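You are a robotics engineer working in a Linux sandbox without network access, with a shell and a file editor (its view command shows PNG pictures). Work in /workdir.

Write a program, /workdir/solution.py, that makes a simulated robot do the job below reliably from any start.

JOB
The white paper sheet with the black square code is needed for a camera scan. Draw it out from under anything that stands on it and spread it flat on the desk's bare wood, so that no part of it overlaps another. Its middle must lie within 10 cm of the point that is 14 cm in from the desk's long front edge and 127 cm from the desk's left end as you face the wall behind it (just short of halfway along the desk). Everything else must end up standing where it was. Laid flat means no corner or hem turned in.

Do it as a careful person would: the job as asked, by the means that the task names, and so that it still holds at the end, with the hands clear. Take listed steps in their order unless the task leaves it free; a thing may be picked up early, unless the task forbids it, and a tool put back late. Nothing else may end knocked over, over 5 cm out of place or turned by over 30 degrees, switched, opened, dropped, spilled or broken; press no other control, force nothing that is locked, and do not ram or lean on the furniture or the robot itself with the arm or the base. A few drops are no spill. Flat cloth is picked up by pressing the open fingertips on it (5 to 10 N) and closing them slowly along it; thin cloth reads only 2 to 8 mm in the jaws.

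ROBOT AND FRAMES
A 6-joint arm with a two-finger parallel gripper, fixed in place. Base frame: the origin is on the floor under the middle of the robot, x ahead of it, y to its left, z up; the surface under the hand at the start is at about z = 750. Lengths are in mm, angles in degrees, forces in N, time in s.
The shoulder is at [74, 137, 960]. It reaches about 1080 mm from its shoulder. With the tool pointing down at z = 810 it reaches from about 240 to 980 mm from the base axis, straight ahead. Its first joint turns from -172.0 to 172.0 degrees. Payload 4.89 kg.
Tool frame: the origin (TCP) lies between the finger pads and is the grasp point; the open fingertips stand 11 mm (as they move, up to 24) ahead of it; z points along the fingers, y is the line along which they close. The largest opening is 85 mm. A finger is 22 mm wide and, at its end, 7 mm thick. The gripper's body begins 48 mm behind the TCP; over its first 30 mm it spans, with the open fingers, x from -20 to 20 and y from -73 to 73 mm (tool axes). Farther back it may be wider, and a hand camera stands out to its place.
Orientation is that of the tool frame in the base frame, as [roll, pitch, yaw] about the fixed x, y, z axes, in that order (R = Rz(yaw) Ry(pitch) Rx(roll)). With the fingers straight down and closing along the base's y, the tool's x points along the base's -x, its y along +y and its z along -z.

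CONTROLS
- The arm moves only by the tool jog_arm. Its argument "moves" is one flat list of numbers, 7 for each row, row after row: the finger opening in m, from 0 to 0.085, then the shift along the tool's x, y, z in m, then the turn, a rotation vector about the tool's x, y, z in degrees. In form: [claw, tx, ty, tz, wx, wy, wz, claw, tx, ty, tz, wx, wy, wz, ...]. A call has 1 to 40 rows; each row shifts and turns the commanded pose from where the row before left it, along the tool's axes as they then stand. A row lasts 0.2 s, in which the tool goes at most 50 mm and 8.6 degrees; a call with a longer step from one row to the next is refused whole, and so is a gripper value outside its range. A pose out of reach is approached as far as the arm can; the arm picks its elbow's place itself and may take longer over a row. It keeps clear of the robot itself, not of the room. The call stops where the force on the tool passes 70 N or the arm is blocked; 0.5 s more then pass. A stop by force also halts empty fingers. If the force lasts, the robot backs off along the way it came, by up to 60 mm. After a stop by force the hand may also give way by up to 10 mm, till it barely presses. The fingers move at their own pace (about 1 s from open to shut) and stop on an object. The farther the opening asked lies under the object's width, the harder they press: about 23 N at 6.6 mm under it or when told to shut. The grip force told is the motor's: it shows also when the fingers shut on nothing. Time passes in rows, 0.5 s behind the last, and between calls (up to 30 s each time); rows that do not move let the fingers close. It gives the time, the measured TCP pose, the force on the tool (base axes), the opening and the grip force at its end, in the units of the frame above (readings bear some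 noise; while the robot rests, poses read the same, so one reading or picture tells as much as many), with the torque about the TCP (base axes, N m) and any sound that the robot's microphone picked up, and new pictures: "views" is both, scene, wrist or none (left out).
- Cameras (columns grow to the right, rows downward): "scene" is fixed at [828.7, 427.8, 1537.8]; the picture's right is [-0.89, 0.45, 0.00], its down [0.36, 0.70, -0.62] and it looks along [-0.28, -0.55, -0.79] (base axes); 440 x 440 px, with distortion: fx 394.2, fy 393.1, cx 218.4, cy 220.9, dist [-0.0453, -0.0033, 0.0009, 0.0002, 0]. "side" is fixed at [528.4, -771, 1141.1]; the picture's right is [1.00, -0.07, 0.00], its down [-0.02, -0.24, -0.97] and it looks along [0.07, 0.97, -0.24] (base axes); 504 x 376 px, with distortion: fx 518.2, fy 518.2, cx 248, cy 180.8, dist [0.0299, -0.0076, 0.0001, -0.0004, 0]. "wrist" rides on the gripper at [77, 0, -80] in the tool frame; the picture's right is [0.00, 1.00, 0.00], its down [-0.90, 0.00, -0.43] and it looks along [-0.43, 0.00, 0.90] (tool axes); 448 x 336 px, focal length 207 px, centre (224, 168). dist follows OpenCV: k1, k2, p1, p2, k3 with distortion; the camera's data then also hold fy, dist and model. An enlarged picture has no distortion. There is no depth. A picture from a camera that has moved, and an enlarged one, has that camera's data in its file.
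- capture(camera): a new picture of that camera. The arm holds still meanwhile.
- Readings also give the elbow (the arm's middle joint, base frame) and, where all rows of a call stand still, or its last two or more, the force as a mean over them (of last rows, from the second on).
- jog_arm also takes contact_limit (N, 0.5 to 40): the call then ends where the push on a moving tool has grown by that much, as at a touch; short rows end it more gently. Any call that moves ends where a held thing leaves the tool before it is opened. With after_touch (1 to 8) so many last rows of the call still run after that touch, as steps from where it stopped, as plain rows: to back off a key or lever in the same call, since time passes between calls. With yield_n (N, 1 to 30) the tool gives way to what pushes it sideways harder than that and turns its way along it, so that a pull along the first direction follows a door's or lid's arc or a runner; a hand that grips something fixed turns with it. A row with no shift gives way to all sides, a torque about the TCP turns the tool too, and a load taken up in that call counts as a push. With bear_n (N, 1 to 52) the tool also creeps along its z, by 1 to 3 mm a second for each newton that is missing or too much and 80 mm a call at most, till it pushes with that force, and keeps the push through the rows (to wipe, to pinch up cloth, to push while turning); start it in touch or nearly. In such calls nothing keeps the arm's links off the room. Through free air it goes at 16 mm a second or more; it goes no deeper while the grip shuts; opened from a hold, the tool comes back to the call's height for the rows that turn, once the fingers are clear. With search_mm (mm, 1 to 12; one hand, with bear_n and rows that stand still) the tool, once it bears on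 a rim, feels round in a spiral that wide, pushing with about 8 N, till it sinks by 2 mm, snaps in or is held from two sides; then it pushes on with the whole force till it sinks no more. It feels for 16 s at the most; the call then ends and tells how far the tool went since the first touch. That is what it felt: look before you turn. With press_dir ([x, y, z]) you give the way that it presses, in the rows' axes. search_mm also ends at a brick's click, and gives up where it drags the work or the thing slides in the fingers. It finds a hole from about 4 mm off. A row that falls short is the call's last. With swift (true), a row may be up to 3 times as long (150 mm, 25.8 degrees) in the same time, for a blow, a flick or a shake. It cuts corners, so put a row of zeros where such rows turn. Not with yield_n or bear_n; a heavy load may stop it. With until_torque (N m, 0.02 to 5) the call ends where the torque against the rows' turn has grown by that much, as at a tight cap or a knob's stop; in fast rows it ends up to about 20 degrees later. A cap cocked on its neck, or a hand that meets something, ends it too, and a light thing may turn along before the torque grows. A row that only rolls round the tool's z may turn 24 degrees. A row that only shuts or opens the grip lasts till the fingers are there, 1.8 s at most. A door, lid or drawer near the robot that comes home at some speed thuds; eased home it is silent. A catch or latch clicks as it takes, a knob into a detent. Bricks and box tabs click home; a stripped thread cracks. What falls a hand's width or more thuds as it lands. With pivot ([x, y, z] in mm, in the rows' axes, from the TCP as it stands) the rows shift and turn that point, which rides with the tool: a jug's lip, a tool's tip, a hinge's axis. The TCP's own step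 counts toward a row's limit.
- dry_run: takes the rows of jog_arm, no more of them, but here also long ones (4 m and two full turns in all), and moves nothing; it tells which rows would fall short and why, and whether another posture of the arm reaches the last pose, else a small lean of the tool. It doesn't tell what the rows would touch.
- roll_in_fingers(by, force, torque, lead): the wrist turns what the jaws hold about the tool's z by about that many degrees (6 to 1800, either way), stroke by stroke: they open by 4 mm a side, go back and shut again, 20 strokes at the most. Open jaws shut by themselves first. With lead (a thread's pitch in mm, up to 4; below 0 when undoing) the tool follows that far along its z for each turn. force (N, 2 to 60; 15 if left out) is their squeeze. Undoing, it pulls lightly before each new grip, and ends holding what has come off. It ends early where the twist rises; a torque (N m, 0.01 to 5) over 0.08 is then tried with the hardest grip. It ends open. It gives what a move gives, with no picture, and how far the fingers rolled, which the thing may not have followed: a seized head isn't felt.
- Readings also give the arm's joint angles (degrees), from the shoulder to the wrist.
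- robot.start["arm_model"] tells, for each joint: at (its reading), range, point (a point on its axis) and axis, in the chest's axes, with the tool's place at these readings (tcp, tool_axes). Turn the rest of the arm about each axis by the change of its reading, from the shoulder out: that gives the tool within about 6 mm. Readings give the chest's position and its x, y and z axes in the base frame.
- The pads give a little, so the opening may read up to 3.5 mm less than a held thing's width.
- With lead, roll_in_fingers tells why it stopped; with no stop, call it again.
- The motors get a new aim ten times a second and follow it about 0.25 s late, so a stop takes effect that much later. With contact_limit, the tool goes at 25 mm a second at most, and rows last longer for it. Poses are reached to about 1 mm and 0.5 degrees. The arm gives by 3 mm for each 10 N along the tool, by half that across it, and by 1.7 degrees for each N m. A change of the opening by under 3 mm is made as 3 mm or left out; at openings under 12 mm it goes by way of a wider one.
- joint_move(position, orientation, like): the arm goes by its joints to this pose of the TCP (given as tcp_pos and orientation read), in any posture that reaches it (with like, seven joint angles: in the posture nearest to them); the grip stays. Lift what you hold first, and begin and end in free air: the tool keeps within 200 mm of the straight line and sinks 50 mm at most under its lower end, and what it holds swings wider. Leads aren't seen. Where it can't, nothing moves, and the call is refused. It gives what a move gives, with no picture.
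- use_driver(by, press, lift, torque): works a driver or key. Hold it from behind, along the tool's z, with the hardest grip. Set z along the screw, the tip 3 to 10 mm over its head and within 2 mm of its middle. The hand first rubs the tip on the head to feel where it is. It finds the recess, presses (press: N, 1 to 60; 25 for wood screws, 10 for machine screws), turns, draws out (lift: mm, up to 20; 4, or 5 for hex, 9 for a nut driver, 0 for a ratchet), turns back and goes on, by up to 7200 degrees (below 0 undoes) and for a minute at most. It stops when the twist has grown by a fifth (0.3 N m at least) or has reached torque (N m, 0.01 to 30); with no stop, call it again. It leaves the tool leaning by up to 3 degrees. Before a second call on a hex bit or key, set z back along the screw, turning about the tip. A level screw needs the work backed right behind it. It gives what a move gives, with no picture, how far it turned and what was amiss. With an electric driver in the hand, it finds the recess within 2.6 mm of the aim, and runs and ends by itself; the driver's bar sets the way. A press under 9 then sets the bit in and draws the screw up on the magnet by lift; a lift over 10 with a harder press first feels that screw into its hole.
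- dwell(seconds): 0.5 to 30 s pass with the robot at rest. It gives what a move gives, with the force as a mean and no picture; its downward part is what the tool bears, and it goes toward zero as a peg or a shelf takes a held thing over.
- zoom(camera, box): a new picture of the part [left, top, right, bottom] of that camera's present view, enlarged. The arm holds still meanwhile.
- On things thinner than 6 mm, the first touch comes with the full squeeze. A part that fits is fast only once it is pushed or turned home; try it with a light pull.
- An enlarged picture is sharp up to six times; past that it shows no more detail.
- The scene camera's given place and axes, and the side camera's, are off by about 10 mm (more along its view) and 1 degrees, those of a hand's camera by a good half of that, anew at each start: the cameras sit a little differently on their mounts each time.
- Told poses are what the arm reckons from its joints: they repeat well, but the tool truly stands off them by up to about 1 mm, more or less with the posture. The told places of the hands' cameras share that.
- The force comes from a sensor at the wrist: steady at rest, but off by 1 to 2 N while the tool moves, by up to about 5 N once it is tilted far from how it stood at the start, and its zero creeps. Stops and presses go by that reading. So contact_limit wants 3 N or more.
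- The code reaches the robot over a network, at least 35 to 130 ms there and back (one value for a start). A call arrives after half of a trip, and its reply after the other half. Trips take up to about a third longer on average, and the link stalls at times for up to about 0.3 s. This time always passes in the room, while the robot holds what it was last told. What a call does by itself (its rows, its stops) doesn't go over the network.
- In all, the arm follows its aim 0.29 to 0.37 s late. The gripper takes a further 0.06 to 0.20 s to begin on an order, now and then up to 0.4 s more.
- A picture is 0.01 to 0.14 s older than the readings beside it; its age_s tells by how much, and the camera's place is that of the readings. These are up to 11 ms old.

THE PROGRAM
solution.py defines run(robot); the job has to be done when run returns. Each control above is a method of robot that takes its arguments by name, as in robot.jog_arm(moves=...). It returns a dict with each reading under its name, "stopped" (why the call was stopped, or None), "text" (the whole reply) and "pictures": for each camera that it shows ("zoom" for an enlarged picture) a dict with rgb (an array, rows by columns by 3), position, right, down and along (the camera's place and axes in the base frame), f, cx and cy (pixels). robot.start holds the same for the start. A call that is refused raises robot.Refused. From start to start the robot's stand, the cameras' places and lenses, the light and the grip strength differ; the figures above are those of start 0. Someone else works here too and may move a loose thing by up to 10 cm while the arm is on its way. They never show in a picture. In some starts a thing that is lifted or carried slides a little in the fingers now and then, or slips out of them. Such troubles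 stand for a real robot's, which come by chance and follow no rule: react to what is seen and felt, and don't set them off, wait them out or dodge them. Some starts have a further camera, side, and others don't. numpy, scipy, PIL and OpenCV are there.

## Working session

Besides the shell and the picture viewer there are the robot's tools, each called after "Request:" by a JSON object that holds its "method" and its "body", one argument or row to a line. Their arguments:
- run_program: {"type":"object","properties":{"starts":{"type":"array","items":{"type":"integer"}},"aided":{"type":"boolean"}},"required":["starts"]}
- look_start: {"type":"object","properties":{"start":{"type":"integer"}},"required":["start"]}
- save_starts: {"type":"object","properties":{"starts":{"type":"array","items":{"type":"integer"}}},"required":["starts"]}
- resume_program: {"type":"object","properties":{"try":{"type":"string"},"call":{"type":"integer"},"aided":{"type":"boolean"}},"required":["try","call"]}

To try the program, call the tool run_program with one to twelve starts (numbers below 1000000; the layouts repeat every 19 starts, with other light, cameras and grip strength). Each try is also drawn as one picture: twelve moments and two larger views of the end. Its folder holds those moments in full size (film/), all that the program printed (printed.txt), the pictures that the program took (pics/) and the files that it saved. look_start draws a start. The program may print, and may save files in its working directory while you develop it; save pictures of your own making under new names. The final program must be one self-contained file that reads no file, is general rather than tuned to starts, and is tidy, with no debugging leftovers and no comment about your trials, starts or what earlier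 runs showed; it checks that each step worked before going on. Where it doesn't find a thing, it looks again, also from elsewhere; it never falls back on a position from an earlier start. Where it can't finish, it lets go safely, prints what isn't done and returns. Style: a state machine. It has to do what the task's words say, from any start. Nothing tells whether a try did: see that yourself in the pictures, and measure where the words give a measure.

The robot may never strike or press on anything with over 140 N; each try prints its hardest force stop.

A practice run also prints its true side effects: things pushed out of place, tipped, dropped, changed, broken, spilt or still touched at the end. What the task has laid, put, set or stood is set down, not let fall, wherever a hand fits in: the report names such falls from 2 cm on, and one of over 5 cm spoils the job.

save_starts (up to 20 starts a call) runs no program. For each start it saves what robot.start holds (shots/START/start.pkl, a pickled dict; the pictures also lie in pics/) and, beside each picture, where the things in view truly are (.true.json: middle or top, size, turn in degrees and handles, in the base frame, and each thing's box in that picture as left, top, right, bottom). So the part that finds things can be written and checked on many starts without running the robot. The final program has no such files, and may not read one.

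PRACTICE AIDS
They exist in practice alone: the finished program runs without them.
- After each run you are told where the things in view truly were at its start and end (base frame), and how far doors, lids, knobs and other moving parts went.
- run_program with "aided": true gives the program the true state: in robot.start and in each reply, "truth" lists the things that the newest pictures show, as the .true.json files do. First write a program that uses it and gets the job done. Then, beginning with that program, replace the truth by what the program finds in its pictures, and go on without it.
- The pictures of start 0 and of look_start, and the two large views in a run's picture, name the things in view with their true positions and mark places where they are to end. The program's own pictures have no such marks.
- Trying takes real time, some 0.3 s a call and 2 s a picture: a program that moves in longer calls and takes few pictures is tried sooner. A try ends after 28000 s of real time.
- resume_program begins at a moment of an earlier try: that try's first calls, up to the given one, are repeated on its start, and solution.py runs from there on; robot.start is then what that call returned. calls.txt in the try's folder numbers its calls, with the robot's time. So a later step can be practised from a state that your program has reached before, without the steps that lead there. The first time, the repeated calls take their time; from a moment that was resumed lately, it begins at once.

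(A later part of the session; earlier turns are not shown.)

View /workdir/runs/097_start95276/film.png

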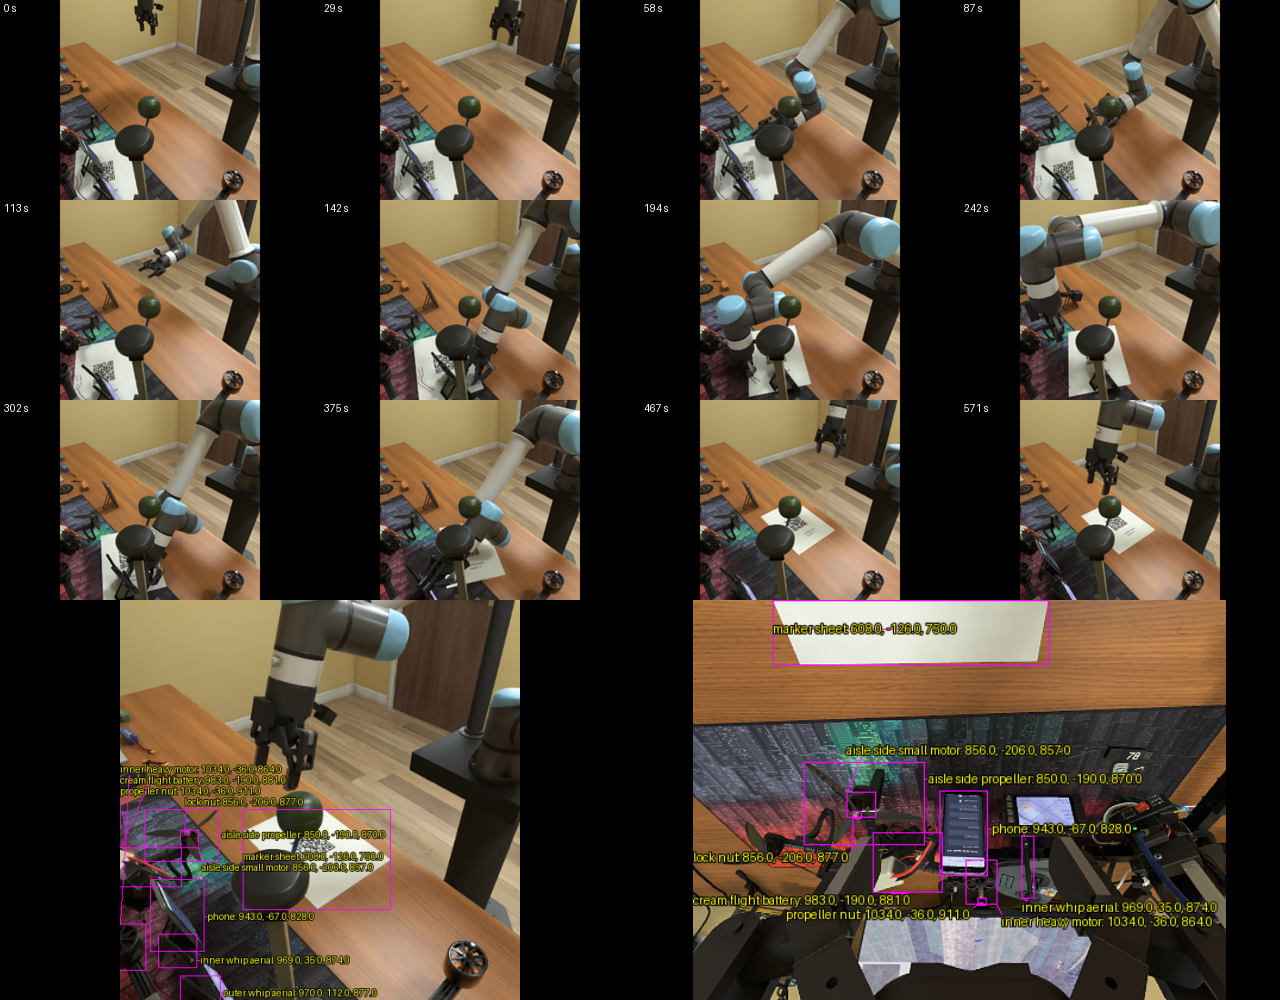

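```bash
cd /workdir && cat src/70_job.py
```

```text
# ------------------------------------------------------------------ the state machine

class State(Enum):
    """The steps in their order; each is run by the method of Job that has its name."""

    FIND_SHEET = 'finding the sheet'
    CALIBRATE = 'calibrating the hand camera'
    MEASURE_DESK = 'measuring the desk'
    NOTE_PLACES = 'finding the things that stand on the sheet'
    PARK_PHONE = 'setting the phone aside'
    DRAW_SHEET = 'drawing the sheet out'
    FIND_WIRES = 'finding the wires on the sheet'
    RETURN_WIRES = 'putting the wires back'
    FREE_SHEET = 'working the sheet from under the receiver'
    RETURN_RECEIVER = 'putting the receiver back'
    OPEN_STAND = "opening the receiver's stand as it was"
    LAY_SHEET = 'laying the sheet flat in its place'
    RETURN_PHONE = 'putting the phone back'
    END = 'ending'


# A step is left out when one that it needs was given up.
NEEDS = {State.CALIBRATE: [State.FIND_SHEET], State.MEASURE_DESK: [State.CALIBRATE],
         State.NOTE_PLACES: [State.MEASURE_DESK], State.PARK_PHONE: [State.NOTE_PLACES],
         State.DRAW_SHEET: [State.PARK_PHONE], State.FIND_WIRES: [State.DRAW_SHEET],
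         State.RETURN_WIRES: [State.FIND_WIRES], State.FREE_SHEET: [State.DRAW_SHEET],
         State.RETURN_RECEIVER: [State.NOTE_PLACES], State.OPEN_STAND: [State.RETURN_RECEIVER],
         State.LAY_SHEET: [State.DRAW_SHEET, State.RETURN_RECEIVER], State.RETURN_PHONE: [State.NOTE_PLACES]}
MOST_VISITS, MOST_SETBACKS = 20, 6

# Camera places relative to the sheet, and the camera's roll, for the calibration
CALIBRATION_EYES = (((-300, -40, 330), 0), ((-230, -240, 300), -35), ((-330, 0, 250), 45), ((-190, -70, 400), 0))

# The phone. It topples forward if it lands on its stand, so it is carried and set down a little more upright.
PHONE_HOLD = np.array([-4.0, 0.0, -19.0])   # from its middle to where it is gripped
PHONE_LEAN = 78.0
PHONE_LIFT = 9.0
CARRY_TILT, LANDING_TILT = PHONE.tilt + 2, PHONE.tilt + 4
PHONE_SWING = 3.0                           # its middle comes this far forward when it is raised about its foot
PHONE_BERTH = (5.0, 9.0)                    # kept (ahead, left) from the plug that hangs before its right edge
PHONE_FAR, PHONE_CLOSE = (-190, 70), (-108, 23)   # halts (ahead, up) on the way to it
PHONE_LANE = (20.0, 24.0)                   # it passes the plug this far to the left, at least and at most,
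PHONE_ROOM = 120.0                          # and if it can, this far from the receiver's middle

# The tow starts just in front of the receiver. Its path is given as (share of the way to the mat's edge, mm to
# the left, yaw): straight till the sheet is out from under the big drone's leg, as a twist would crease it
# there, and then turned so that its far corner swings clear of the small drone's foot.
TOW_SPOT = (-40.0, 10.0)
TOW_PATH = ((0.2, 2, 0), (0.42, 6, 0), (0.57, 8, 8), (0.8, 8, 8), (1.0, 7, 7))
TOW_LEAN, TOW_FORCE = 38.0, 22.0
DRAWN_DEPTH = 30.0                          # the receiver's middle stays this far on the mat
LOAD_SPOT, LOAD_RADIUS = (12.0, -7.0), 53.0  # middle and spread of the receiver's friction on the ground
SMOOTH_SPOTS, SMOOTH_FORCE = ((0, 0), (9, 4), (-7, 7)), 20.0   # around the spot where the sheet was towed

# The wires. A fingertip that touched the sheet would drag it, so there the upright fingertips rest on the wires
# alone and take them along in short paces. Each pace starts from a new look: with the bow too far ahead, a
# finger would bear on the bend behind it and could hook it. On the mat the hand leans and pushes them; it leans
# more the nearer it comes to their place, to reach in under what overhangs there.
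SWEEP_OVERLAP, SWEEP_YAW = 10.0, -3.0
PACE, PACE_LAG, PACE_LEAN, MOST_PACES = 13.5, 2.0, 1.0, 7
PACED_BEYOND = 17.0                         # how far the bow is taken past where the push on the mat starts
WIRE_GAP = 4.0                              # between the bows of wires that have been taken along together
MAT_LEANS = ((-100, -50, -8), (25, 35, 41))
WIRE_EYES = ((-220, -10, 320), (-190, -5, 280), (-250, -15, 260))

# The receiver is pushed on its screen, clear of its buttons, as (ahead, up, lean). On paper its stand sticks
# and folds, so a low push keeps the load off it; on the mat a high push slides it open. So does pressing on
# the top edge and easing that back.
LOW_PUSH, HIGH_PUSH = (-12.0, 20.0, 42.0), (-4.0, 47.0, 50.0)
PULL = (-90.0, 6.0)                         # the sheet's way between two pushes
STAND_LEAN, STAND_FORCE = 58.0, 12.0


class Job:
    """Each state looks first. It passes on if its aim is met; otherwise it acts and has itself checked."""

    def __init__(self, robot):
        self.hand = Hand(robot)
        self.failures = (Setback, robot.Refused, ValueError)   # the last from a fit to a useless picture
        self.state = State.FIND_SHEET
        self.visits, self.setbacks, self.undone = Counter(), Counter(), {}
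        self.home, self.seen = {}, {}       # poses of the things at first, and as last seen or expected
        self.wires = []
        self.z = self.wood_z = TABLE_HEIGHT  # heights of the mat and of the wood
        self.yaw = 0.0                      # the desk's
        self.wood = self.mat_edge = self.goal = self.park = self.tilt = None
        self.tows = self.bumps = 0
        self.check_again = False

    def run(self):
        while self.state is not State.END:
            self.step()
        for state, reason in self.undone.items():
            print(f'Not done: {state.value} ({reason}).')
        if not self.undone:
            print('Done: the sheet lies flat in its place and the other things are back where they were.')

    def step(self):
        state = self.state
        self.visits[state] += 1
        missing = [need.value for need in NEEDS.get(state, []) if need in self.undone]
        if missing:
            self.undone.setdefault(state, f'it needs {missing[0]}')
        elif self.visits[state] > MOST_VISITS:
            self.undone.setdefault(state, 'it did not come right')
        if state in self.undone:
            self.state = list(State)[list(State).index(state) + 1]
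            return
        try:
            self.state = getattr(self, state.name.lower())()
        except self.failures as setback:
            print(f'Setback in {state.value}: {setback}.')
            self.setbacks[state] += 1
            if self.setbacks[state] >= MOST_SETBACKS:
                self.undone[state] = str(setback)

    # ---- places and looks

    def near(self, spot, offset=(0, 0, 0)):
        """The point at an offset from a spot of the surface."""
        return np.r_[spot[:2], self.z] + turn('z', self.yaw) @ np.r_[offset, 0][:3]

    def depth(self, spots):
        """How far beyond the mat's front edge spots lie."""
        return unplace(self.mat_edge, spots[..., :2])[..., 0]

    def ground(self, spot):
        return self.wood_z if self.mat_edge is not None and self.depth(spot) < -15 else self.z

    def flip(self, flipped):
        if flipped != self.hand.flipped:
            elsewhere = np.array([-8, -20, 8]) * (sum(self.setbacks.values()) % 4)
            self.hand.flip(self.near(self.home[SHEET], elsewhere + [-437, -143, 0]))

    def locate(self, thing, reach=110):
        """Looks for a thing around its expected pose, more widely from each further viewpoint."""
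        self.flip(False)
        expected = self.seen[thing]
        for count, eye in enumerate(thing.eyes):
            view = self.hand.look(self.near(expected, eye), self.near(expected), thing.zoom / (1 + 0.3 * count))
            pose = thing.find(view, expected, reach + 40 * count, self.ground(expected))
            if pose is not None:
                self.seen[thing] = pose
                return pose
        raise Setback(f'the {thing.name} is not in sight')

    # ---- the survey

    def find_sheet(self):
        self.hand.claw = OPEN
        for left in (-50, -250, 150):
            self.hand.go(self.near((470, left), (0, 0, 350)), attitude(lean=12))
            pose = SHEET.find(self.hand.view(), np.array([800.0, left + 50]), 250, self.z)
            if pose is not None:
                self.home[SHEET] = self.seen[SHEET] = pose
                return State.CALIBRATE
        raise Setback('the sheet is not in sight')

    def calibrate(self):
        middle = self.near(self.home[SHEET])
        target = self.near(middle, (-30, 0))
        elsewhere = self.setbacks[State.CALIBRATE] * np.array([-12, -20, 5])
        self.flip(True)
        views = [self.hand.view(target, 2)]
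        self.flip(False)
        views += [self.hand.look(middle + eye + elsewhere, target, 2, roll) for eye, roll in CALIBRATION_EYES]
        result = find_mount(views, middle, self.z)
        if result is None:
            raise Setback('the views do not agree')
        self.hand.mount, self.z = result
        return State.MEASURE_DESK

    def measure_desk(self):
        sheet, elsewhere = self.home[SHEET], 30 * self.setbacks[State.MEASURE_DESK]
        self.hand.go(self.near(sheet, (-450, -110 - elsewhere, 350 + elsewhere)), attitude(lean=12))
        view = self.hand.view()
        ahead = self.near(sheet, (-250, -50))
        self.wood = np.median(tint(view.sample(at_height(grid(ahead, 40, 120, 4), self.z))), axis=(0, 1))
        front = find_wood_end(view, self.wood, np.r_[ahead[:2], 180], 450, 300, self.z)
        self.mat_edge = find_wood_end(view, self.wood, np.r_[ahead[:2], 0], 250, 300, self.z)
        if front is None or self.mat_edge is None:
            raise Setback("the desk's front edge or the mat's is not in sight")
        desk = front - [0, 0, 180]
        self.yaw = desk[2]
        end_view = self.hand.look(self.near(desk, (25, 90 + elsewhere, 550)),
                                  self.near(desk, (GOAL_FROM_FRONT, GOAL_FROM_LEFT)), 2 / (1 + elsewhere / 150))
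        start = np.r_[place(desk, (GOAL_FROM_FRONT, GOAL_FROM_LEFT / 2)), self.yaw + 90]
        end = find_wood_end(end_view, self.wood, start, GOAL_FROM_LEFT, 110, self.z)
        if end is None:
            raise Setback("the desk's left end is not in sight")
        left = unplace(desk, end[:2])[1] - GOAL_FROM_LEFT
        self.goal = np.r_[place(desk, (GOAL_FROM_FRONT + EDGE_MARGIN, left)), self.yaw]

        def bare(spot, half_x, half_y):
            return is_wood(view, at_height(grid(spot, half_x, half_y, 4), self.z), self.wood).mean() > 0.85
        parks = [self.near(self.goal, (ahead, left)) for ahead in (85, 30) for left in (-245, -300)]
        self.park = next((park for park in parks if bare(self.near(park, (25, 0)), 50, 55)), None)
        if self.park is None or not bare(self.goal, *SHEET_HALF):
            raise Setback('there is no bare wood for the sheet and the phone')
        return State.NOTE_PLACES

    def note_places(self):
        self.home[SHEET] = self.locate(SHEET)
        for panel in (PHONE, RECEIVER):
            self.seen.setdefault(panel, self.home[SHEET])
            self.home[panel] = self.locate(panel, 150)
        self.tilt = self.receiver_stance()[4]
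        return State.PARK_PHONE

    # ---- the phone

    def park_phone(self):
        if np.linalg.norm(self.locate_phone()[:2] - self.park[:2]) < 25:
            return State.DRAW_SHEET
        self.carry_phone(outward=True)
        return State.PARK_PHONE

    def return_phone(self):
        distance, angle = apart(self.locate_phone(), self.home[PHONE])
        if distance > min(20 + 5 * self.bumps, 35) or angle > 12:
            self.check_again = True
            self.carry_phone(outward=False)
            return State.RETURN_PHONE
        again, self.check_again = self.check_again, False
        return State.RETURN_RECEIVER if again else State.END

    def phone_stance(self, pose, ahead=0.0, up=0.0):
        """The hand's pose for holding the phone by its sides, moved ahead and up."""
        middle = np.r_[pose[:2], self.z + PHONE.middle_height]
        return middle + turn('z', pose[2]) @ (PHONE_HOLD + [ahead, 0, up]), attitude(pose[2], PHONE_LEAN, 180)

    def face_phone(self, halt):
        """Looks at the phone from a halt on the way to gripping it; gives its pose or None."""
        expected = self.seen[PHONE]
        self.flip(True)
        self.hand.go(*self.phone_stance(expected, *halt), step=30)
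        view = self.hand.view(self.near(expected, (0, 0, PHONE.middle_height)), 1.4)
        pose = PHONE.find(view, expected, 110, self.ground(expected))
        if pose is not None:
            self.seen[PHONE] = pose
        return pose

    def locate_phone(self):
        pose = self.face_phone(PHONE_FAR) if self.hand.flipped else None
        return self.locate(PHONE) if pose is None else pose

    def phone_route(self, pose, outward):
        """Halts on the rest of the way between the phone's home and its parking place, through the lane.

        The first is for lifting it; behind the plug, that goes toward the berth and never further back.
        """
        home = self.home[PHONE]
        ahead, left = PHONE_BERTH
        room = unplace(np.r_[home[:2], self.yaw], self.near(self.seen[RECEIVER], (0, -PHONE_ROOM))[:2])[1]
        lane = np.clip(room, *PHONE_LANE)
        offsets = ((ahead, left), (ahead, lane), (-65 - self.depth(home), lane))
        corners = np.array([self.near(home, offset) for offset in offsets] + [self.park])[:, :2]
        corners = corners if outward else corners[::-1]
        legs = np.diff(corners, axis=0)
        shares = np.clip(((pose[:2] - corners[:-1]) * legs).sum(1) / ((legs ** 2).sum(1) + 1e-6), 0, 1)
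        joins = corners[:-1] + shares[:, None] * legs
        leg = np.linalg.norm(joins - pose[:2], axis=1).argmin()
        behind = unplace(home, pose[:2])[0]
        lead = np.clip(ahead - behind, -PHONE_SWING, ahead) if behind > -ahead else 0.0
        halts = [np.r_[place(pose, (lead, 0)), pose[2]]]
        for corner in at_height(np.r_[joins[leg:leg + 1], corners[leg + 1:]], home[2]):
            halts += list(np.linspace(halts[-1], corner, int(apart(halts[-1], corner)[0] / 85) + 2)[1:])
        return halts

    def carry_phone(self, outward):
        """Takes the phone along its route just clear of the ground and sets it down; early if it slips."""
        hand = self.hand
        self.face_phone(PHONE_FAR)
        try:
            for _ in range(3):
                expected, pose = self.seen[PHONE], self.face_phone(PHONE_CLOSE)
                if pose is not None and (np.array(apart(pose, expected)) < [9, 4]).all():
                    break
            else:
                raise Setback('the phone is not where it was seen')
            self.hold_and_carry(pose, outward)
        finally:
            hand.go(*self.phone_stance(self.seen[PHONE], *PHONE_FAR), step=30)

    def hold_and_carry(self, pose, outward):
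        hand, hold = self.hand, None
        middle = self.z + PHONE.middle_height
        try:
            hand.creep(*self.phone_stance(pose))
            hand.grip(PHONE_GRIP)
            hold = Hold(hand, PHONE, np.r_[pose[:2], middle, pose[2], PHONE.tilt])
< truncated lines 292-331 >
...""Whether the held phone is within an angle of this tilt and within a gap of the ground."""
        stance = hold.stance()
        return abs(stance[4] - tilt) < angle and stance[2] < self.standing_height(stance[[0, 1, 3]]) + gap

    # ---- the sheet

    def draw_sheet(self):
        sheet, home = self.locate(SHEET), self.home[RECEIVER]
        receiver = self.seen[RECEIVER] = carried(self.home[SHEET], sheet, home)
        start = np.r_[self.near(home, TOW_SPOT)[:2], self.yaw]
        spot = carried(self.home[SHEET], sheet, start)
        path = [np.r_[self.near(start, (share * (9 - self.depth(start)), left))[:2], self.yaw + yaw]
                for share, left, yaw in TOW_PATH]
        path = [halt for halt in path if self.depth(halt) < self.depth(spot) - 12]
        if path and self.depth(receiver) > DRAWN_DEPTH + 30:
            self.tow(spot, path)
        elif self.depth(receiver) > DRAWN_DEPTH + 8:
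            drawn = np.r_[self.near(home, (DRAWN_DEPTH - self.depth(home), 8))[:2], home[2] - 2]
            self.steer(sheet, place(receiver, LOAD_SPOT), carried(receiver, drawn, sheet))
        else:
            return State.FIND_WIRES
        return State.DRAW_SHEET

    def tow(self, spot, path):
        """Pulls the loaded sheet over the mat with the leaning fingers, pressing harder each time."""
        hand, axes = self.hand, attitude(spot[2], TOW_LEAN)
        force = TOW_FORCE + 4 * min(self.tows, 3)
        self.tows += 1
        hand.claw = RAKE
        for offset, step in (((-210, -100, 125), 40), ((-90, -5, 35), 30), ((0, 0, 17), 20)):
            hand.go(self.near(spot, offset) - axes @ HEEL, axes, step)
        try:
            # The fingers spread as the load grows; forced open by it, they would snap back and crease the paper.
            hand.land(HEEL, self.z, 7.0)
            hand.claw += SPREAD
            hand.bear(13.0)
            hand.claw += SPREAD
            for halt in path:
                hand.rub(HEEL, halt, attitude(halt[2], TOW_LEAN), force)
        finally:
            self.seen[SHEET] = self.seen[SHEET] + np.r_[hand.point(HEEL)[:2] - spot[:2], 0]
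            hand.shift([0, 0, 30])
            hand.go(self.near(hand.tcp, (-90, -100, 150)), axes)

    def steer(self, sheet, load, target):
        """Slides the loaded sheet to a pose, pulling on the line along which the load's friction acts."""
        way = place(target, unplace(sheet, load)) - load
        spots = self.press_spots(sheet)
        arms = spots - load
        moments = arms[:, 0] * way[1] - arms[:, 1] * way[0] - LOAD_RADIUS ** 2 * np.radians(target[2] - sheet[2])
        costs = abs(moments) / np.linalg.norm(way) + 0.1 * np.linalg.norm(arms, axis=1)
        self.slide(sheet, spots[costs.argmin()], [target], 12.0)

    def press_spots(self, sheet):
        """Spots of the sheet that rest on the wood, with room for the upright hand beside the receiver."""
        spots = place(sheet, grid((0, 0), *(SHEET_HALF - 20), 4).reshape(-1, 2))
        left = unplace(np.r_[self.home[RECEIVER][:2], self.yaw], spots)[:, 1]
        spots = spots[(self.depth(spots) < -25) & (left < -60)]
        if not len(spots):
            raise Setback('no part of the sheet rests on the wood')
        return spots

    def slide(self, sheet, spot, poses, force):
        """Presses the upright fingers on a spot of the sheet and takes the sheet through the poses."""
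        hand = self.hand
        press = np.r_[spot, self.yaw - (poses[-1][2] - sheet[2]) / 2]
        hand.claw = SHUT
        hand.go(self.near(spot, (-30, -10, 160)), attitude(press[2]))
        hand.go(self.near(spot, (0, 0, 40)), attitude(press[2]), step=20)
        try:
            hand.land(TIP, self.z, force)
            self.wood_z = hand.point(TIP)[2]
            for pose in poses:
                halt = carried(sheet, pose, press)
                hand.rub(TIP, halt, attitude(halt[2]), force, step=4.0)
                self.seen[SHEET] = pose
        finally:
            hand.shift([0, 0, 30])
            hand.go(self.near(hand.tcp, (-20, -10, 220)), hand.axes)

    def is_loaded(self):
        return self.on_sheet(place(self.seen[RECEIVER], RECEIVER_FEET), 4)

    def free_sheet(self):
        """Pushes the receiver home along the sheet and draws the sheet out again, till the two have parted."""
        receiver, sheet, home = self.locate(RECEIVER), self.locate(SHEET, 150), self.home[RECEIVER]
        if not self.is_loaded():
            return State.RETURN_RECEIVER
        if self.depth(receiver) < self.depth(home) - 15:
            self.push(receiver, np.r_[self.near(home, (3, 14))[:2], home[2]])
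        else:
            spots = self.press_spots(sheet)
            spot = spots[np.linalg.norm((spots - receiver[:2]) * [0.3, 1], axis=1).argmin()]
            drawn = np.r_[self.near(sheet, PULL)[:2], sheet[2]]
            self.slide(sheet, spot, [drawn], 10.0)
            self.seen[RECEIVER] = (receiver + carried(sheet, drawn, receiver)) / 2
        return State.FREE_SHEET

    def lay_sheet(self):
        sheet = self.locate(SHEET, 150)
        if self.is_loaded():
            if State.FREE_SHEET in self.undone:
                raise Setback('the receiver still stands on the sheet')
            return State.FREE_SHEET
        self.undone.pop(State.FREE_SHEET, None)
        goal = np.r_[self.goal[:2], sheet[2] + wrap(self.yaw - sheet[2], 180)]
        distance, angle = apart(sheet, goal)
        if distance > 20 or angle > 6:
            spots = self.press_spots(sheet)
            spot = spots[np.linalg.norm(spots - sheet[:2], axis=1).argmin()]
            self.slide(sheet, spot, [sheet + (goal - sheet) * [0.5, 0.5, 0], goal], 10.0)
            return State.LAY_SHEET
        slanting = (-300, -40 - 15 * self.setbacks[State.LAY_SHEET], 330)   # so that a raised corner shows
        view = self.hand.look(self.near(sheet, slanting), self.near(sheet), SHEET.zoom)
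        if not SHEET.lies_open(view, sheet, self.wood, self.wood_z):
            self.smooth(sheet)
            raise Setback('the sheet does not lie open on bare wood')
        return State.RETURN_PHONE

    def smooth(self, sheet):
        """Presses down the wave that may run from between the towing fingertips to the sheet's edge."""
        towed = unplace(self.home[SHEET], self.near(self.home[RECEIVER], TOW_SPOT)[:2])
        offset = SMOOTH_SPOTS[self.setbacks[State.LAY_SHEET] % len(SMOOTH_SPOTS)]
        self.slide(sheet, place(sheet, towed + offset), [sheet], SMOOTH_FORCE)

    # ---- the wires

    def find_wires(self):
        sheet, found = self.seen[SHEET], {}
        target = self.near(place(sheet, (70, 50)))
        for eye in ((-120, 0, 320), (-140, -20, 290), (-100, 0, 300)):
            view = self.hand.look(self.near(self.home[SHEET], eye), target, 2.2)
            found = max(found, find_wires_on_sheet(view, sheet, self.seen[RECEIVER], self.z), key=len)
            if len(found) > 1:
                break
        if not found:
            raise Setback('no wire is in sight')
        self.wires = list(found)
        for wire, pose in found.items():
            self.seen[wire], self.home[wire] = pose, carried(sheet, self.home[SHEET], pose)
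        return State.RETURN_WIRES

    def return_wires(self):
        end = min((self.home[wire] for wire in self.wires), key=self.depth)
        middle, poses = (carried(self.home[SHEET], self.seen[SHEET], end) + end) / 2, {}
        for eye in WIRE_EYES:
            view = self.hand.look(self.near(end, eye), self.near(middle), 2.6)
            found = {wire: wire.find(view, middle, apart(middle, end)[0] + 20, self.z)
                     for wire in self.wires if wire not in poses}
            poses.update({wire: pose for wire, pose in found.items() if pose is not None})
            if len(poses) == len(self.wires):
                break
        astray = [pose for wire, pose in poses.items() if apart(pose, self.home[wire])[0] > 25]
        if not astray and len(poses) == len(self.wires):
            return State.FREE_SHEET
        # A wire would show on the white sheet, so one that is not seen lies on the dark mat and is swept for.
        if astray or self.setbacks[State.RETURN_WIRES] < 2:
            self.sweep(min(astray, key=self.depth, default=end), end)
            self.seen[RECEIVER] = carried(self.home[SHEET], self.locate(SHEET), self.home[RECEIVER])
        if not astray:
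            raise Setback('a wire is not in sight')
        return State.RETURN_WIRES

    def sweep(self, start, end):
        """Takes the wires from start to just off the sheet or, if they are off it, from its edge to end."""
        hand, yaw = self.hand, self.yaw + SWEEP_YAW
        lane = np.r_[self.near(end, (0, -3))[:2], self.yaw]
        ahead, aside = unplace(lane, start[:2])
        if not (-160 < ahead < 1 and abs(aside) < 25 and unplace(lane, self.seen[RECEIVER][:2])[1] > 85):
            raise Setback('there is no room for the hand at the wires')

        def heel(ahead, up=0.0):
            return self.near(lane, (ahead, np.interp(ahead, (-140, -80), (np.clip(aside, -4, 4), 0)), up))
        edge = next((halt for halt in range(-150, -30) if not self.on_sheet(heel(halt), 14)), None)
        if edge is None:
            raise Setback("the sheet still covers the wires' place")
        hand.claw = COMB
        hand.go(heel(-120, 210), attitude(yaw))
        try:
            hand.creep(heel(-120, 45), attitude(yaw))
            if ahead > edge + 2:
                halts = np.linspace(edge, -8, 6)
                self.stroke([heel(halt) for halt in halts], np.interp(halts, *MAT_LEANS), 4.0)
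                return
            for _ in range(MOST_PACES):
                rest, first = edge + PACED_BEYOND - ahead, ahead - SWEEP_OVERLAP
                if rest < 4:
                    return
                way = rest / np.ceil(rest / PACE)
                self.stroke([heel(first), heel(first + way + PACE_LAG)], [PACE_LEAN] * 2, 3.0)
                start = self.rear_wire(np.r_[self.near(start, (way, 0))[:2], start[2]])
                ahead = unplace(lane, start[:2])[0]
        finally:
            hand.shift([0, 0, max(self.z + 8 - hand.point(HEEL)[2], 0)])
            hand.go(heel(-90, 47), attitude(self.yaw, 5), step=15)
            hand.go(heel(-112, 210), attitude(self.yaw), step=20)

    def stroke(self, spots, leans, force):
        """Lands the heel on the first spot and rubs it through the others, at a lean for each."""
        hand = self.hand
        (spot, axes), *rest = zip(spots, (attitude(self.yaw + SWEEP_YAW, lean) for lean in leans))
        hand.creep(spot + [0, 0, 8] - axes @ HEEL, axes)
        force += np.clip(hand.upward_force, -2, 2)   # what the sensor reads in free air
        hand.land(HEEL, self.z, force, step=2.0)
        for spot, axes in rest:
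            hand.rub(HEEL, spot, axes, force, step=2.5)
        hand.shift([0, 0, 8])

    def rear_wire(self, expected):
        """The pose of the rearmost wire, seen from just above; one that does not show is taken to trail."""
        self.hand.shift([0, 0, 37])
        view = self.hand.view(self.near(expected), 2.2)
        poses = [pose for wire in self.wires if (pose := wire.find(view, expected, 25, self.z)) is not None]
        if len(poses) < len(self.wires):
            poses = [expected] + [np.r_[place(pose, (-WIRE_GAP, 0)), pose[2]] for pose in poses]
        return min(poses, key=self.depth)

    def on_sheet(self, spot, margin):
        return (abs(unplace(self.seen[SHEET], spot[..., :2])) < SHEET_HALF + margin).all(-1).any()

    # ---- the receiver

    def return_receiver(self):
        pose, home = self.locate(RECEIVER), self.home[RECEIVER]
        distance, angle = apart(pose, home)
        short = self.depth(home) - self.depth(pose)
        if short > 8 or angle > 8:
            self.push(pose, np.r_[self.near(home, (max(3 - short, 0), 8))[:2], home[2]])
            return State.RETURN_RECEIVER
        if distance > 40:
            raise Setback('the receiver stands beside its place')
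        return State.OPEN_STAND

    def push(self, pose, target):
        """Pushes the receiver to a pose along a smooth curve, since it goes the way that its back faces."""
        hand = self.hand
        manner = LOW_PUSH if self.is_loaded() else HIGH_PUSH
        length, aside = unplace(target, pose[:2]) * [-1, 1]
        rest = aside - np.clip(aside, -length / 4, length / 4)
        course = CubicHermiteSpline([-length, 0], [aside, rest], [np.tan(np.radians(pose[2] - target[2])), 0])

        def stance(pose, ahead=0.0, left=0.0, up=0.0):
            axes = attitude(pose[2], manner[2])
            toe = np.r_[place(pose, (manner[0] + ahead, left)), self.z + manner[1] + up]
            return toe - axes @ TOE, axes
        hand.claw = FORK
        hand.go(*stance(pose, -120, -70, 110))
        hand.go(*stance(pose, -55, 0, 25), step=30)
        try:
            hand.creep(*stance(pose, -20))
            for ahead in np.linspace(-length, 0, int(length / 22) + 2):
                heading = np.degrees(np.arctan(course(ahead, 1)))
                halt = np.r_[place(target, (ahead, course(ahead))), target[2] + heading]
                hand.creep(*stance(halt), step=3.0, limit=10.0)
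                self.seen[RECEIVER] = halt
        finally:
            hand.shift(turn('z', self.yaw) @ [-60, 0, 15])
            hand.go(self.near(hand.tcp, (-90, -80, 150)), hand.axes)

    def receiver_stance(self):
        pose, eye = self.seen[RECEIVER], RECEIVER.eyes[self.setbacks[self.state] % len(RECEIVER.eyes)]
        view = self.hand.look(self.near(pose, eye), self.near(pose, (0, 0, RECEIVER.middle_height)), 3.0)
        stance = RECEIVER.find_stance(view, pose, 30, self.z)
        if stance is None:
            raise Setback('the receiver is not in sight')
        return stance

    def open_stand(self):
        hand, stance = self.hand, self.receiver_stance()
        if stance[4] < self.tilt + 2.5:
            return State.LAY_SHEET
        if self.visits[State.OPEN_STAND] > 4:
            raise Setback('it still stands steeper than it did')
        top = stance[:3] + RECEIVER.axes(stance) @ [-1, -3, RECEIVER.size[2] / 2]
        way = RECEIVER.size[2] * np.radians(stance[4] - self.tilt) + 4
        axes = attitude(stance[3], STAND_LEAN)

        def heel(*offset):
            return top + turn('z', stance[3]) @ offset
        hand.claw = NARROW
        hand.go(heel(-130, -70, 110) - axes @ HEEL, axes)
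        hand.go(heel(-45, 0, 25) - axes @ HEEL, axes, step=25)
        try:
            hand.creep(heel(0, 0, 12) - axes @ HEEL, axes)
            hand.land(HEEL, top[2], STAND_FORCE, step=2.0)
            hand.rub(HEEL, heel(way, 0, 0), axes, STAND_FORCE, step=1.0)
        finally:
            hand.shift([0, 0, 14])
            hand.go(heel(-130, -70, 110) - axes @ HEEL, axes)
        return State.OPEN_STAND


def run(robot):
    Job(robot).run()
```

```bash
cd /workdir && cat src/30_sheet.py src/25_desk.py
```

```text
# ------------------------------------------------------------------ the sheet

def outline(half_x, half_y, step):
    """Points on the border of a rectangle, their outward normals and the number of their side."""
    points, normals, sides = [], [], []
    for side, normal in enumerate(np.array([[-1.0, 0], [0, -1], [1, 0], [0, 1]])):
        length = abs(normal @ [half_y, half_x]) - step / 2
        along = np.linspace(-length, length, int(2 * length / step) + 1)[:, None] * normal[::-1]
        points.append(normal * [half_x, half_y] + along)
        normals.append(np.tile(normal, (len(along), 1)))
        sides.append(np.full(len(along), side))
    return np.concatenate(points), np.concatenate(normals), np.concatenate(sides)


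class Sheet:
    """The white sheet with the black code in its middle; yaw 0 has a long side facing the robot."""

    name = 'sheet'
    zoom = 1.6
    eyes = ((-300, -40, 330), (-230, -100, 400), (-230, -240, 300))

    def find(self, view, near, reach, z):
        """Its pose within reach of the spot near, or None."""
        white = blur(whiteness(view.rgb), 0.8)
        pose = self.guess(view, white, near, reach, z)
        points, normals, sides = outline(*SHEET_HALF, 5.0)
        for span in (20.0, 8.0, 4.0):
            offsets = np.linspace(-span, span, 33)
            probes = at_height(place(pose, points[:, None] + normals[:, None] * offsets[:, None]), z)
            out = at_height(place(np.r_[0, 0, pose[2]], normals), 0)[:, None] * 2.0
            index, fall = peak(view.sample(probes - out, white) - view.sample(probes + out, white))
            seen = (fall > 0.15) & view.shows(probes).all(1)
            if seen.sum() < 40:
                return None
            edge = place(pose, points + normals * np.interp(index, np.arange(33), offsets)[:, None])

            def misfit(trial):
                return ((unplace(trial, edge) - points) * normals).sum(1)
            pose = least_squares(lambda trial: misfit(trial)[seen], pose, loss='cauchy', f_scale=span / 6).x
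        good = seen & (abs(misfit(pose)) < 3.0)
        shares = np.array([good[sides == side].mean() for side in range(4)])
        if good.mean() < 0.35 or min(shares[::2].max(), shares[1::2].max()) < 0.3:
            return None
        code = view.sample(at_height(place(pose, grid((0, 0), 34, 34, 2)), z), white)
        paper = view.sample(at_height(place(pose, (points - 10 * normals)[good]), z), white)
        return pose if (code < np.median(paper) - 0.3).mean() > 0.15 else None

    @staticmethod
    def guess(view, white, near, reach, z):
        """The pose at which a rectangle of its size is whitest inside and darkest around."""
        step = 5.0
        window = grid((0, 0), 195, 195, step)
        spots = at_height(grid(near, reach + 195, reach + 195, step), z)
        low, high = np.percentile(white, [50, 99])
        top = np.clip((view.sample(spots, white) - low) / max(high - low, 0.5), 0, 0.8) * view.shows(spots)
        best_score, best = -np.inf, None
        for yaw in range(-90, 90, 3):
            depth = (SHEET_HALF - abs(unplace(np.r_[0, 0, yaw], window))).min(-1)
            shape = np.where(depth > 0, np.where(depth < 25, 1.0, 0.3), -1.0 * (depth > -20))
            scores = cv2.matchTemplate(top.astype(np.float32), shape.astype(np.float32), cv2.TM_CCORR)
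            if scores.max() > best_score:
                index = np.array(np.unravel_index(scores.argmax(), scores.shape))
                best_score, best = scores.max(), np.r_[near[:2] + index * step - reach, yaw]
        return best

    @staticmethod
    def lies_open(view, pose, wood, z):
        """Whether the view shows paper right into all four corners, and bare wood all around."""
        inner, outer = (at_height(place(pose, outline(*(SHEET_HALF + grow), 3.0)[0]), z) for grow in (-5, 8))
        white = whiteness(view.sample(inner))
        return (white > np.median(white) - 0.5).all() and is_wood(view, outer, wood).mean() > 0.9


SHEET = Sheet()


# ------------------------------------------------------------------ the desk

def tint(rgb):
    return np.log((rgb[..., :2] + 5) / (rgb[..., 1:] + 5))


def is_wood(view, points, wood):
    """Which of these points in space the view shows in the tint of the desk's wood."""
    rgb = view.sample(points, blur(view.rgb, 1.0))
    return view.shows(points) & (rgb[..., 0] > 45) & (abs(tint(rgb) - wood) < [0.13, 0.22]).all(-1)


def find_wood_end(view, wood, start, length, half_width, z):
    """Pose of the straight border at which the wood ends when going ahead from the pose start, or None."""
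    step = 3.0
    local = grid((length / 2, 0), length / 2, half_width, step)[:, ::3]
    points = at_height(place(start, local), z)
    mask = is_wood(view, points, wood).astype(np.uint8)
    for operation in (cv2.MORPH_CLOSE, cv2.MORPH_OPEN):
        mask = cv2.morphologyEx(mask, operation, np.ones((7, 1)))
    last = len(mask) - 1 - mask[::-1].argmax(0)
    strips = np.flatnonzero(mask.any(0) & (last < len(mask) - 6))
    strips = strips[view.shows(points[last[strips] + 6, strips])]
    if len(strips) < 0.4 * mask.shape[1]:
        return None
    slope, offset, support = fit_line(local[0, strips, 1], (last[strips] + 0.5) * step, 1.5 * step)
    if support < 0.35 * mask.shape[1]:
        return None
    return np.r_[place(start, (offset, 0)), start[2] - np.degrees(np.arctan(slope))]
```

```bash
cd /workdir && cat off.py; cat t36.py | head -60; ls runs/097_start95276/pics | grep zoom.png | tail -22 | tr '\n' ' '; cat src/20_view.py | head -70
```

```text
from dev import *
import json,os
from PIL import Image
def V(run,n,m=np.zeros(6)):
    f=glob.glob(f'/workdir/runs/{run}/pics/{n:03d}_*.json')[0]
    d=json.load(open(f)); d['rgb']=np.array(Image.open(f[:-4]+'png').convert('RGB')); return View(d,m)
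def Z(run,kind='zoom'): return sorted(int(os.path.basename(f)[:3]) for f in glob.glob(f'/workdir/runs/{run}/pics/*_{kind}.png'))
def cal(run):
    f=f'/workdir/runs/{run}/cal.pkl'
    if os.path.exists(f): return pickle.load(open(f,'rb'))
    sheet=SHEET.find(V(run,2),np.array([800.,0]),250,750)
    w=Z(run,'wrist')[2]; ns=[n for n in Z(run) if n<w][-5:]
    mount,z=find_mount([V(run,n) for n in ns],np.r_[sheet[:2],750],750)
    after=[n for n in Z(run) if n>w]
    sheet=SHEET.find(V(run,after[1],mount),sheet,110,z)
    pickle.dump((mount,z,sheet,after),open(f,'wb')); return mount,z,sheet,after
import os; os.environ['OMP_NUM_THREADS']=os.environ['OPENBLAS_NUM_THREADS']='1'
from off import *
from multiprocessing import Pool
cv2.setNumThreads(1)
def one(run):
    mount,z,sheet,after=cal(run); out=[]; home=sheet[:2]+[21,109]; t0=time.time(); k=0
    for n in after:
        v=V(run,n,mount)
        d=v.on_plane(np.array([[223.5,167.5]]),z)[0]-v.told_eye[:2]
        if abs(v.focal[0]/207-1.8)>0.05 and abs(v.focal[0]/207-3)>0.1 or np.hypot(*(d-[320,150]))>70 or v.told_eye[2]<1000: continue
        near=v.on_plane(np.array([[223.5,167.5]]),z)[0]; k+=1
        s=RECEIVER.find_stance(v,near,110,z)
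        out.append('%d:'%n+('None' if s is None else '%.0f,%.0f y%.0f t%.0f'%(*(s[:2]-home),s[3],s[4])))
    return run[2:].replace('_start',':')+' '+' | '.join(out)+' %.1fs'%((time.time()-t0)/max(k,1))
if __name__=='__main__':
    run='096_start38006'; mount,z,sheet,after=cal(run)
    for k,n in enumerate(after[2:5]): print(n,PHONE.find(V(run,n,mount),sheet,150+40*k,z),RECEIVER.find(V(run,n,mount),sheet,150+40*k,z))
    run='096_start57003'; mount,z,sheet,after=cal(run)
    for k,n in enumerate((227,230,232,234,236,238,240,242,244)): print(n,RECEIVER.find_stance(V(run,n,mount),np.array([887,186.]),110+40*(k%3),z))
    runs=[os.path.basename(r) for p in sys.argv[1:] for r in sorted(glob.glob(f'runs/{p}_*'))]
    with Pool(2) as P_:
        for l in P_.imap(one,runs): print(l,flush=True)
249_zoom.png 260_zoom.png 262_zoom.png 273_zoom.png 275_zoom.png 285_zoom.png 287_zoom.png 296_zoom.png 298_zoom.png 308_zoom.png 310_zoom.png 320_zoom.png 322_zoom.png 331_zoom.png 333_zoom.png 343_zoom.png 347_zoom.png 349_zoom.png 382_zoom.png 386_zoom.png 388_zoom.png 390_zoom.png # ------------------------------------------------------------------ pictures

class View:
    """A picture of the hand camera; mount is the shift and turn from its told to its true pose."""

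    def __init__(self, picture, mount):
        self.rgb = picture['rgb'].astype(np.float32)
        self.told_eye = np.array(picture['position'], float)
        self.told_axes = np.c_[picture['right'], picture['down'], picture['along']]
        self.focal = np.array([picture['f'], picture.get('fy', picture['f'])])
        self.centre = np.array([picture['cx'], picture['cy']]) - 0.5
        self.remount(mount)

    def remount(self, mount):
        self.eye = self.told_eye + self.told_axes @ mount[:3]
        self.axes = self.told_axes @ Rotation.from_rotvec(mount[3:6], degrees=True).as_matrix()

    def pixels(self, points):
        local = (np.asarray(points, float) - self.eye) @ self.axes
        return self.centre + self.focal * local[..., :2] / np.maximum(local[..., 2:], 1.0)

    def on_plane(self, pixels, z):
        rays = at_height((pixels - self.centre) / self.focal, 1.0) @ self.axes.T
        return (self.eye + rays * (z - self.eye[2]) / rays[..., 2:])[..., :2]

    def shows(self, points):
        uv = self.pixels(points)
        return ((uv > 1) & (uv < np.array(self.rgb.shape[1::-1]) - 2)).all(-1)

    def sample(self, points, image=None):
        """The picture (or an image made from it) at these points in space."""
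        return read(self.rgb if image is None else image, self.pixels(points))


def read(image, uv):
    """Interpolated values of an image at pixel positions of any shape."""
    count = uv.size // 2
    rows = np.resize(uv.astype(np.float32), (count // 1024 + 1, 1024, 2))
    values = cv2.remap(image, rows, None, cv2.INTER_LINEAR, borderMode=cv2.BORDER_REPLICATE)
    return values.reshape(-1, *image.shape[2:])[:count].reshape(uv.shape[:-1] + image.shape[2:])


def grid(middle, half_x, half_y, step):
    """Flat points around middle; x grows down the rows and y along the columns."""
    xs = np.arange(-half_x, half_x + step / 2, step) + middle[0]
    ys = np.arange(-half_y, half_y + step / 2, step) + middle[1]
    return np.stack(np.meshgrid(xs, ys, indexing='ij'), -1)


def blur(image, sigma):
    return cv2.GaussianBlur(image, (0, 0), sigma)


def redness(rgb):
    return np.log((rgb[..., 0] + 5) / (rgb[..., 1] + 5))


def whiteness(rgb):
    return np.log(rgb.min(-1) + 20)


def peak(profiles):
    """Sub-sample place and height of the highest value along the last axis."""
    index = profiles[..., 1:-1].argmax(-1)[..., None] + 1
    left, top, right = (np.take_along_axis(profiles, index + k, -1)[..., 0] for k in (-1, 0, 1))
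    nudge = 0.5 * (right - left) / np.maximum(2 * top - left - right, 1e-9)
    return index[..., 0] + np.clip(nudge, -1, 1), top


# ------------------------------------------------------------------ camera calibration
```

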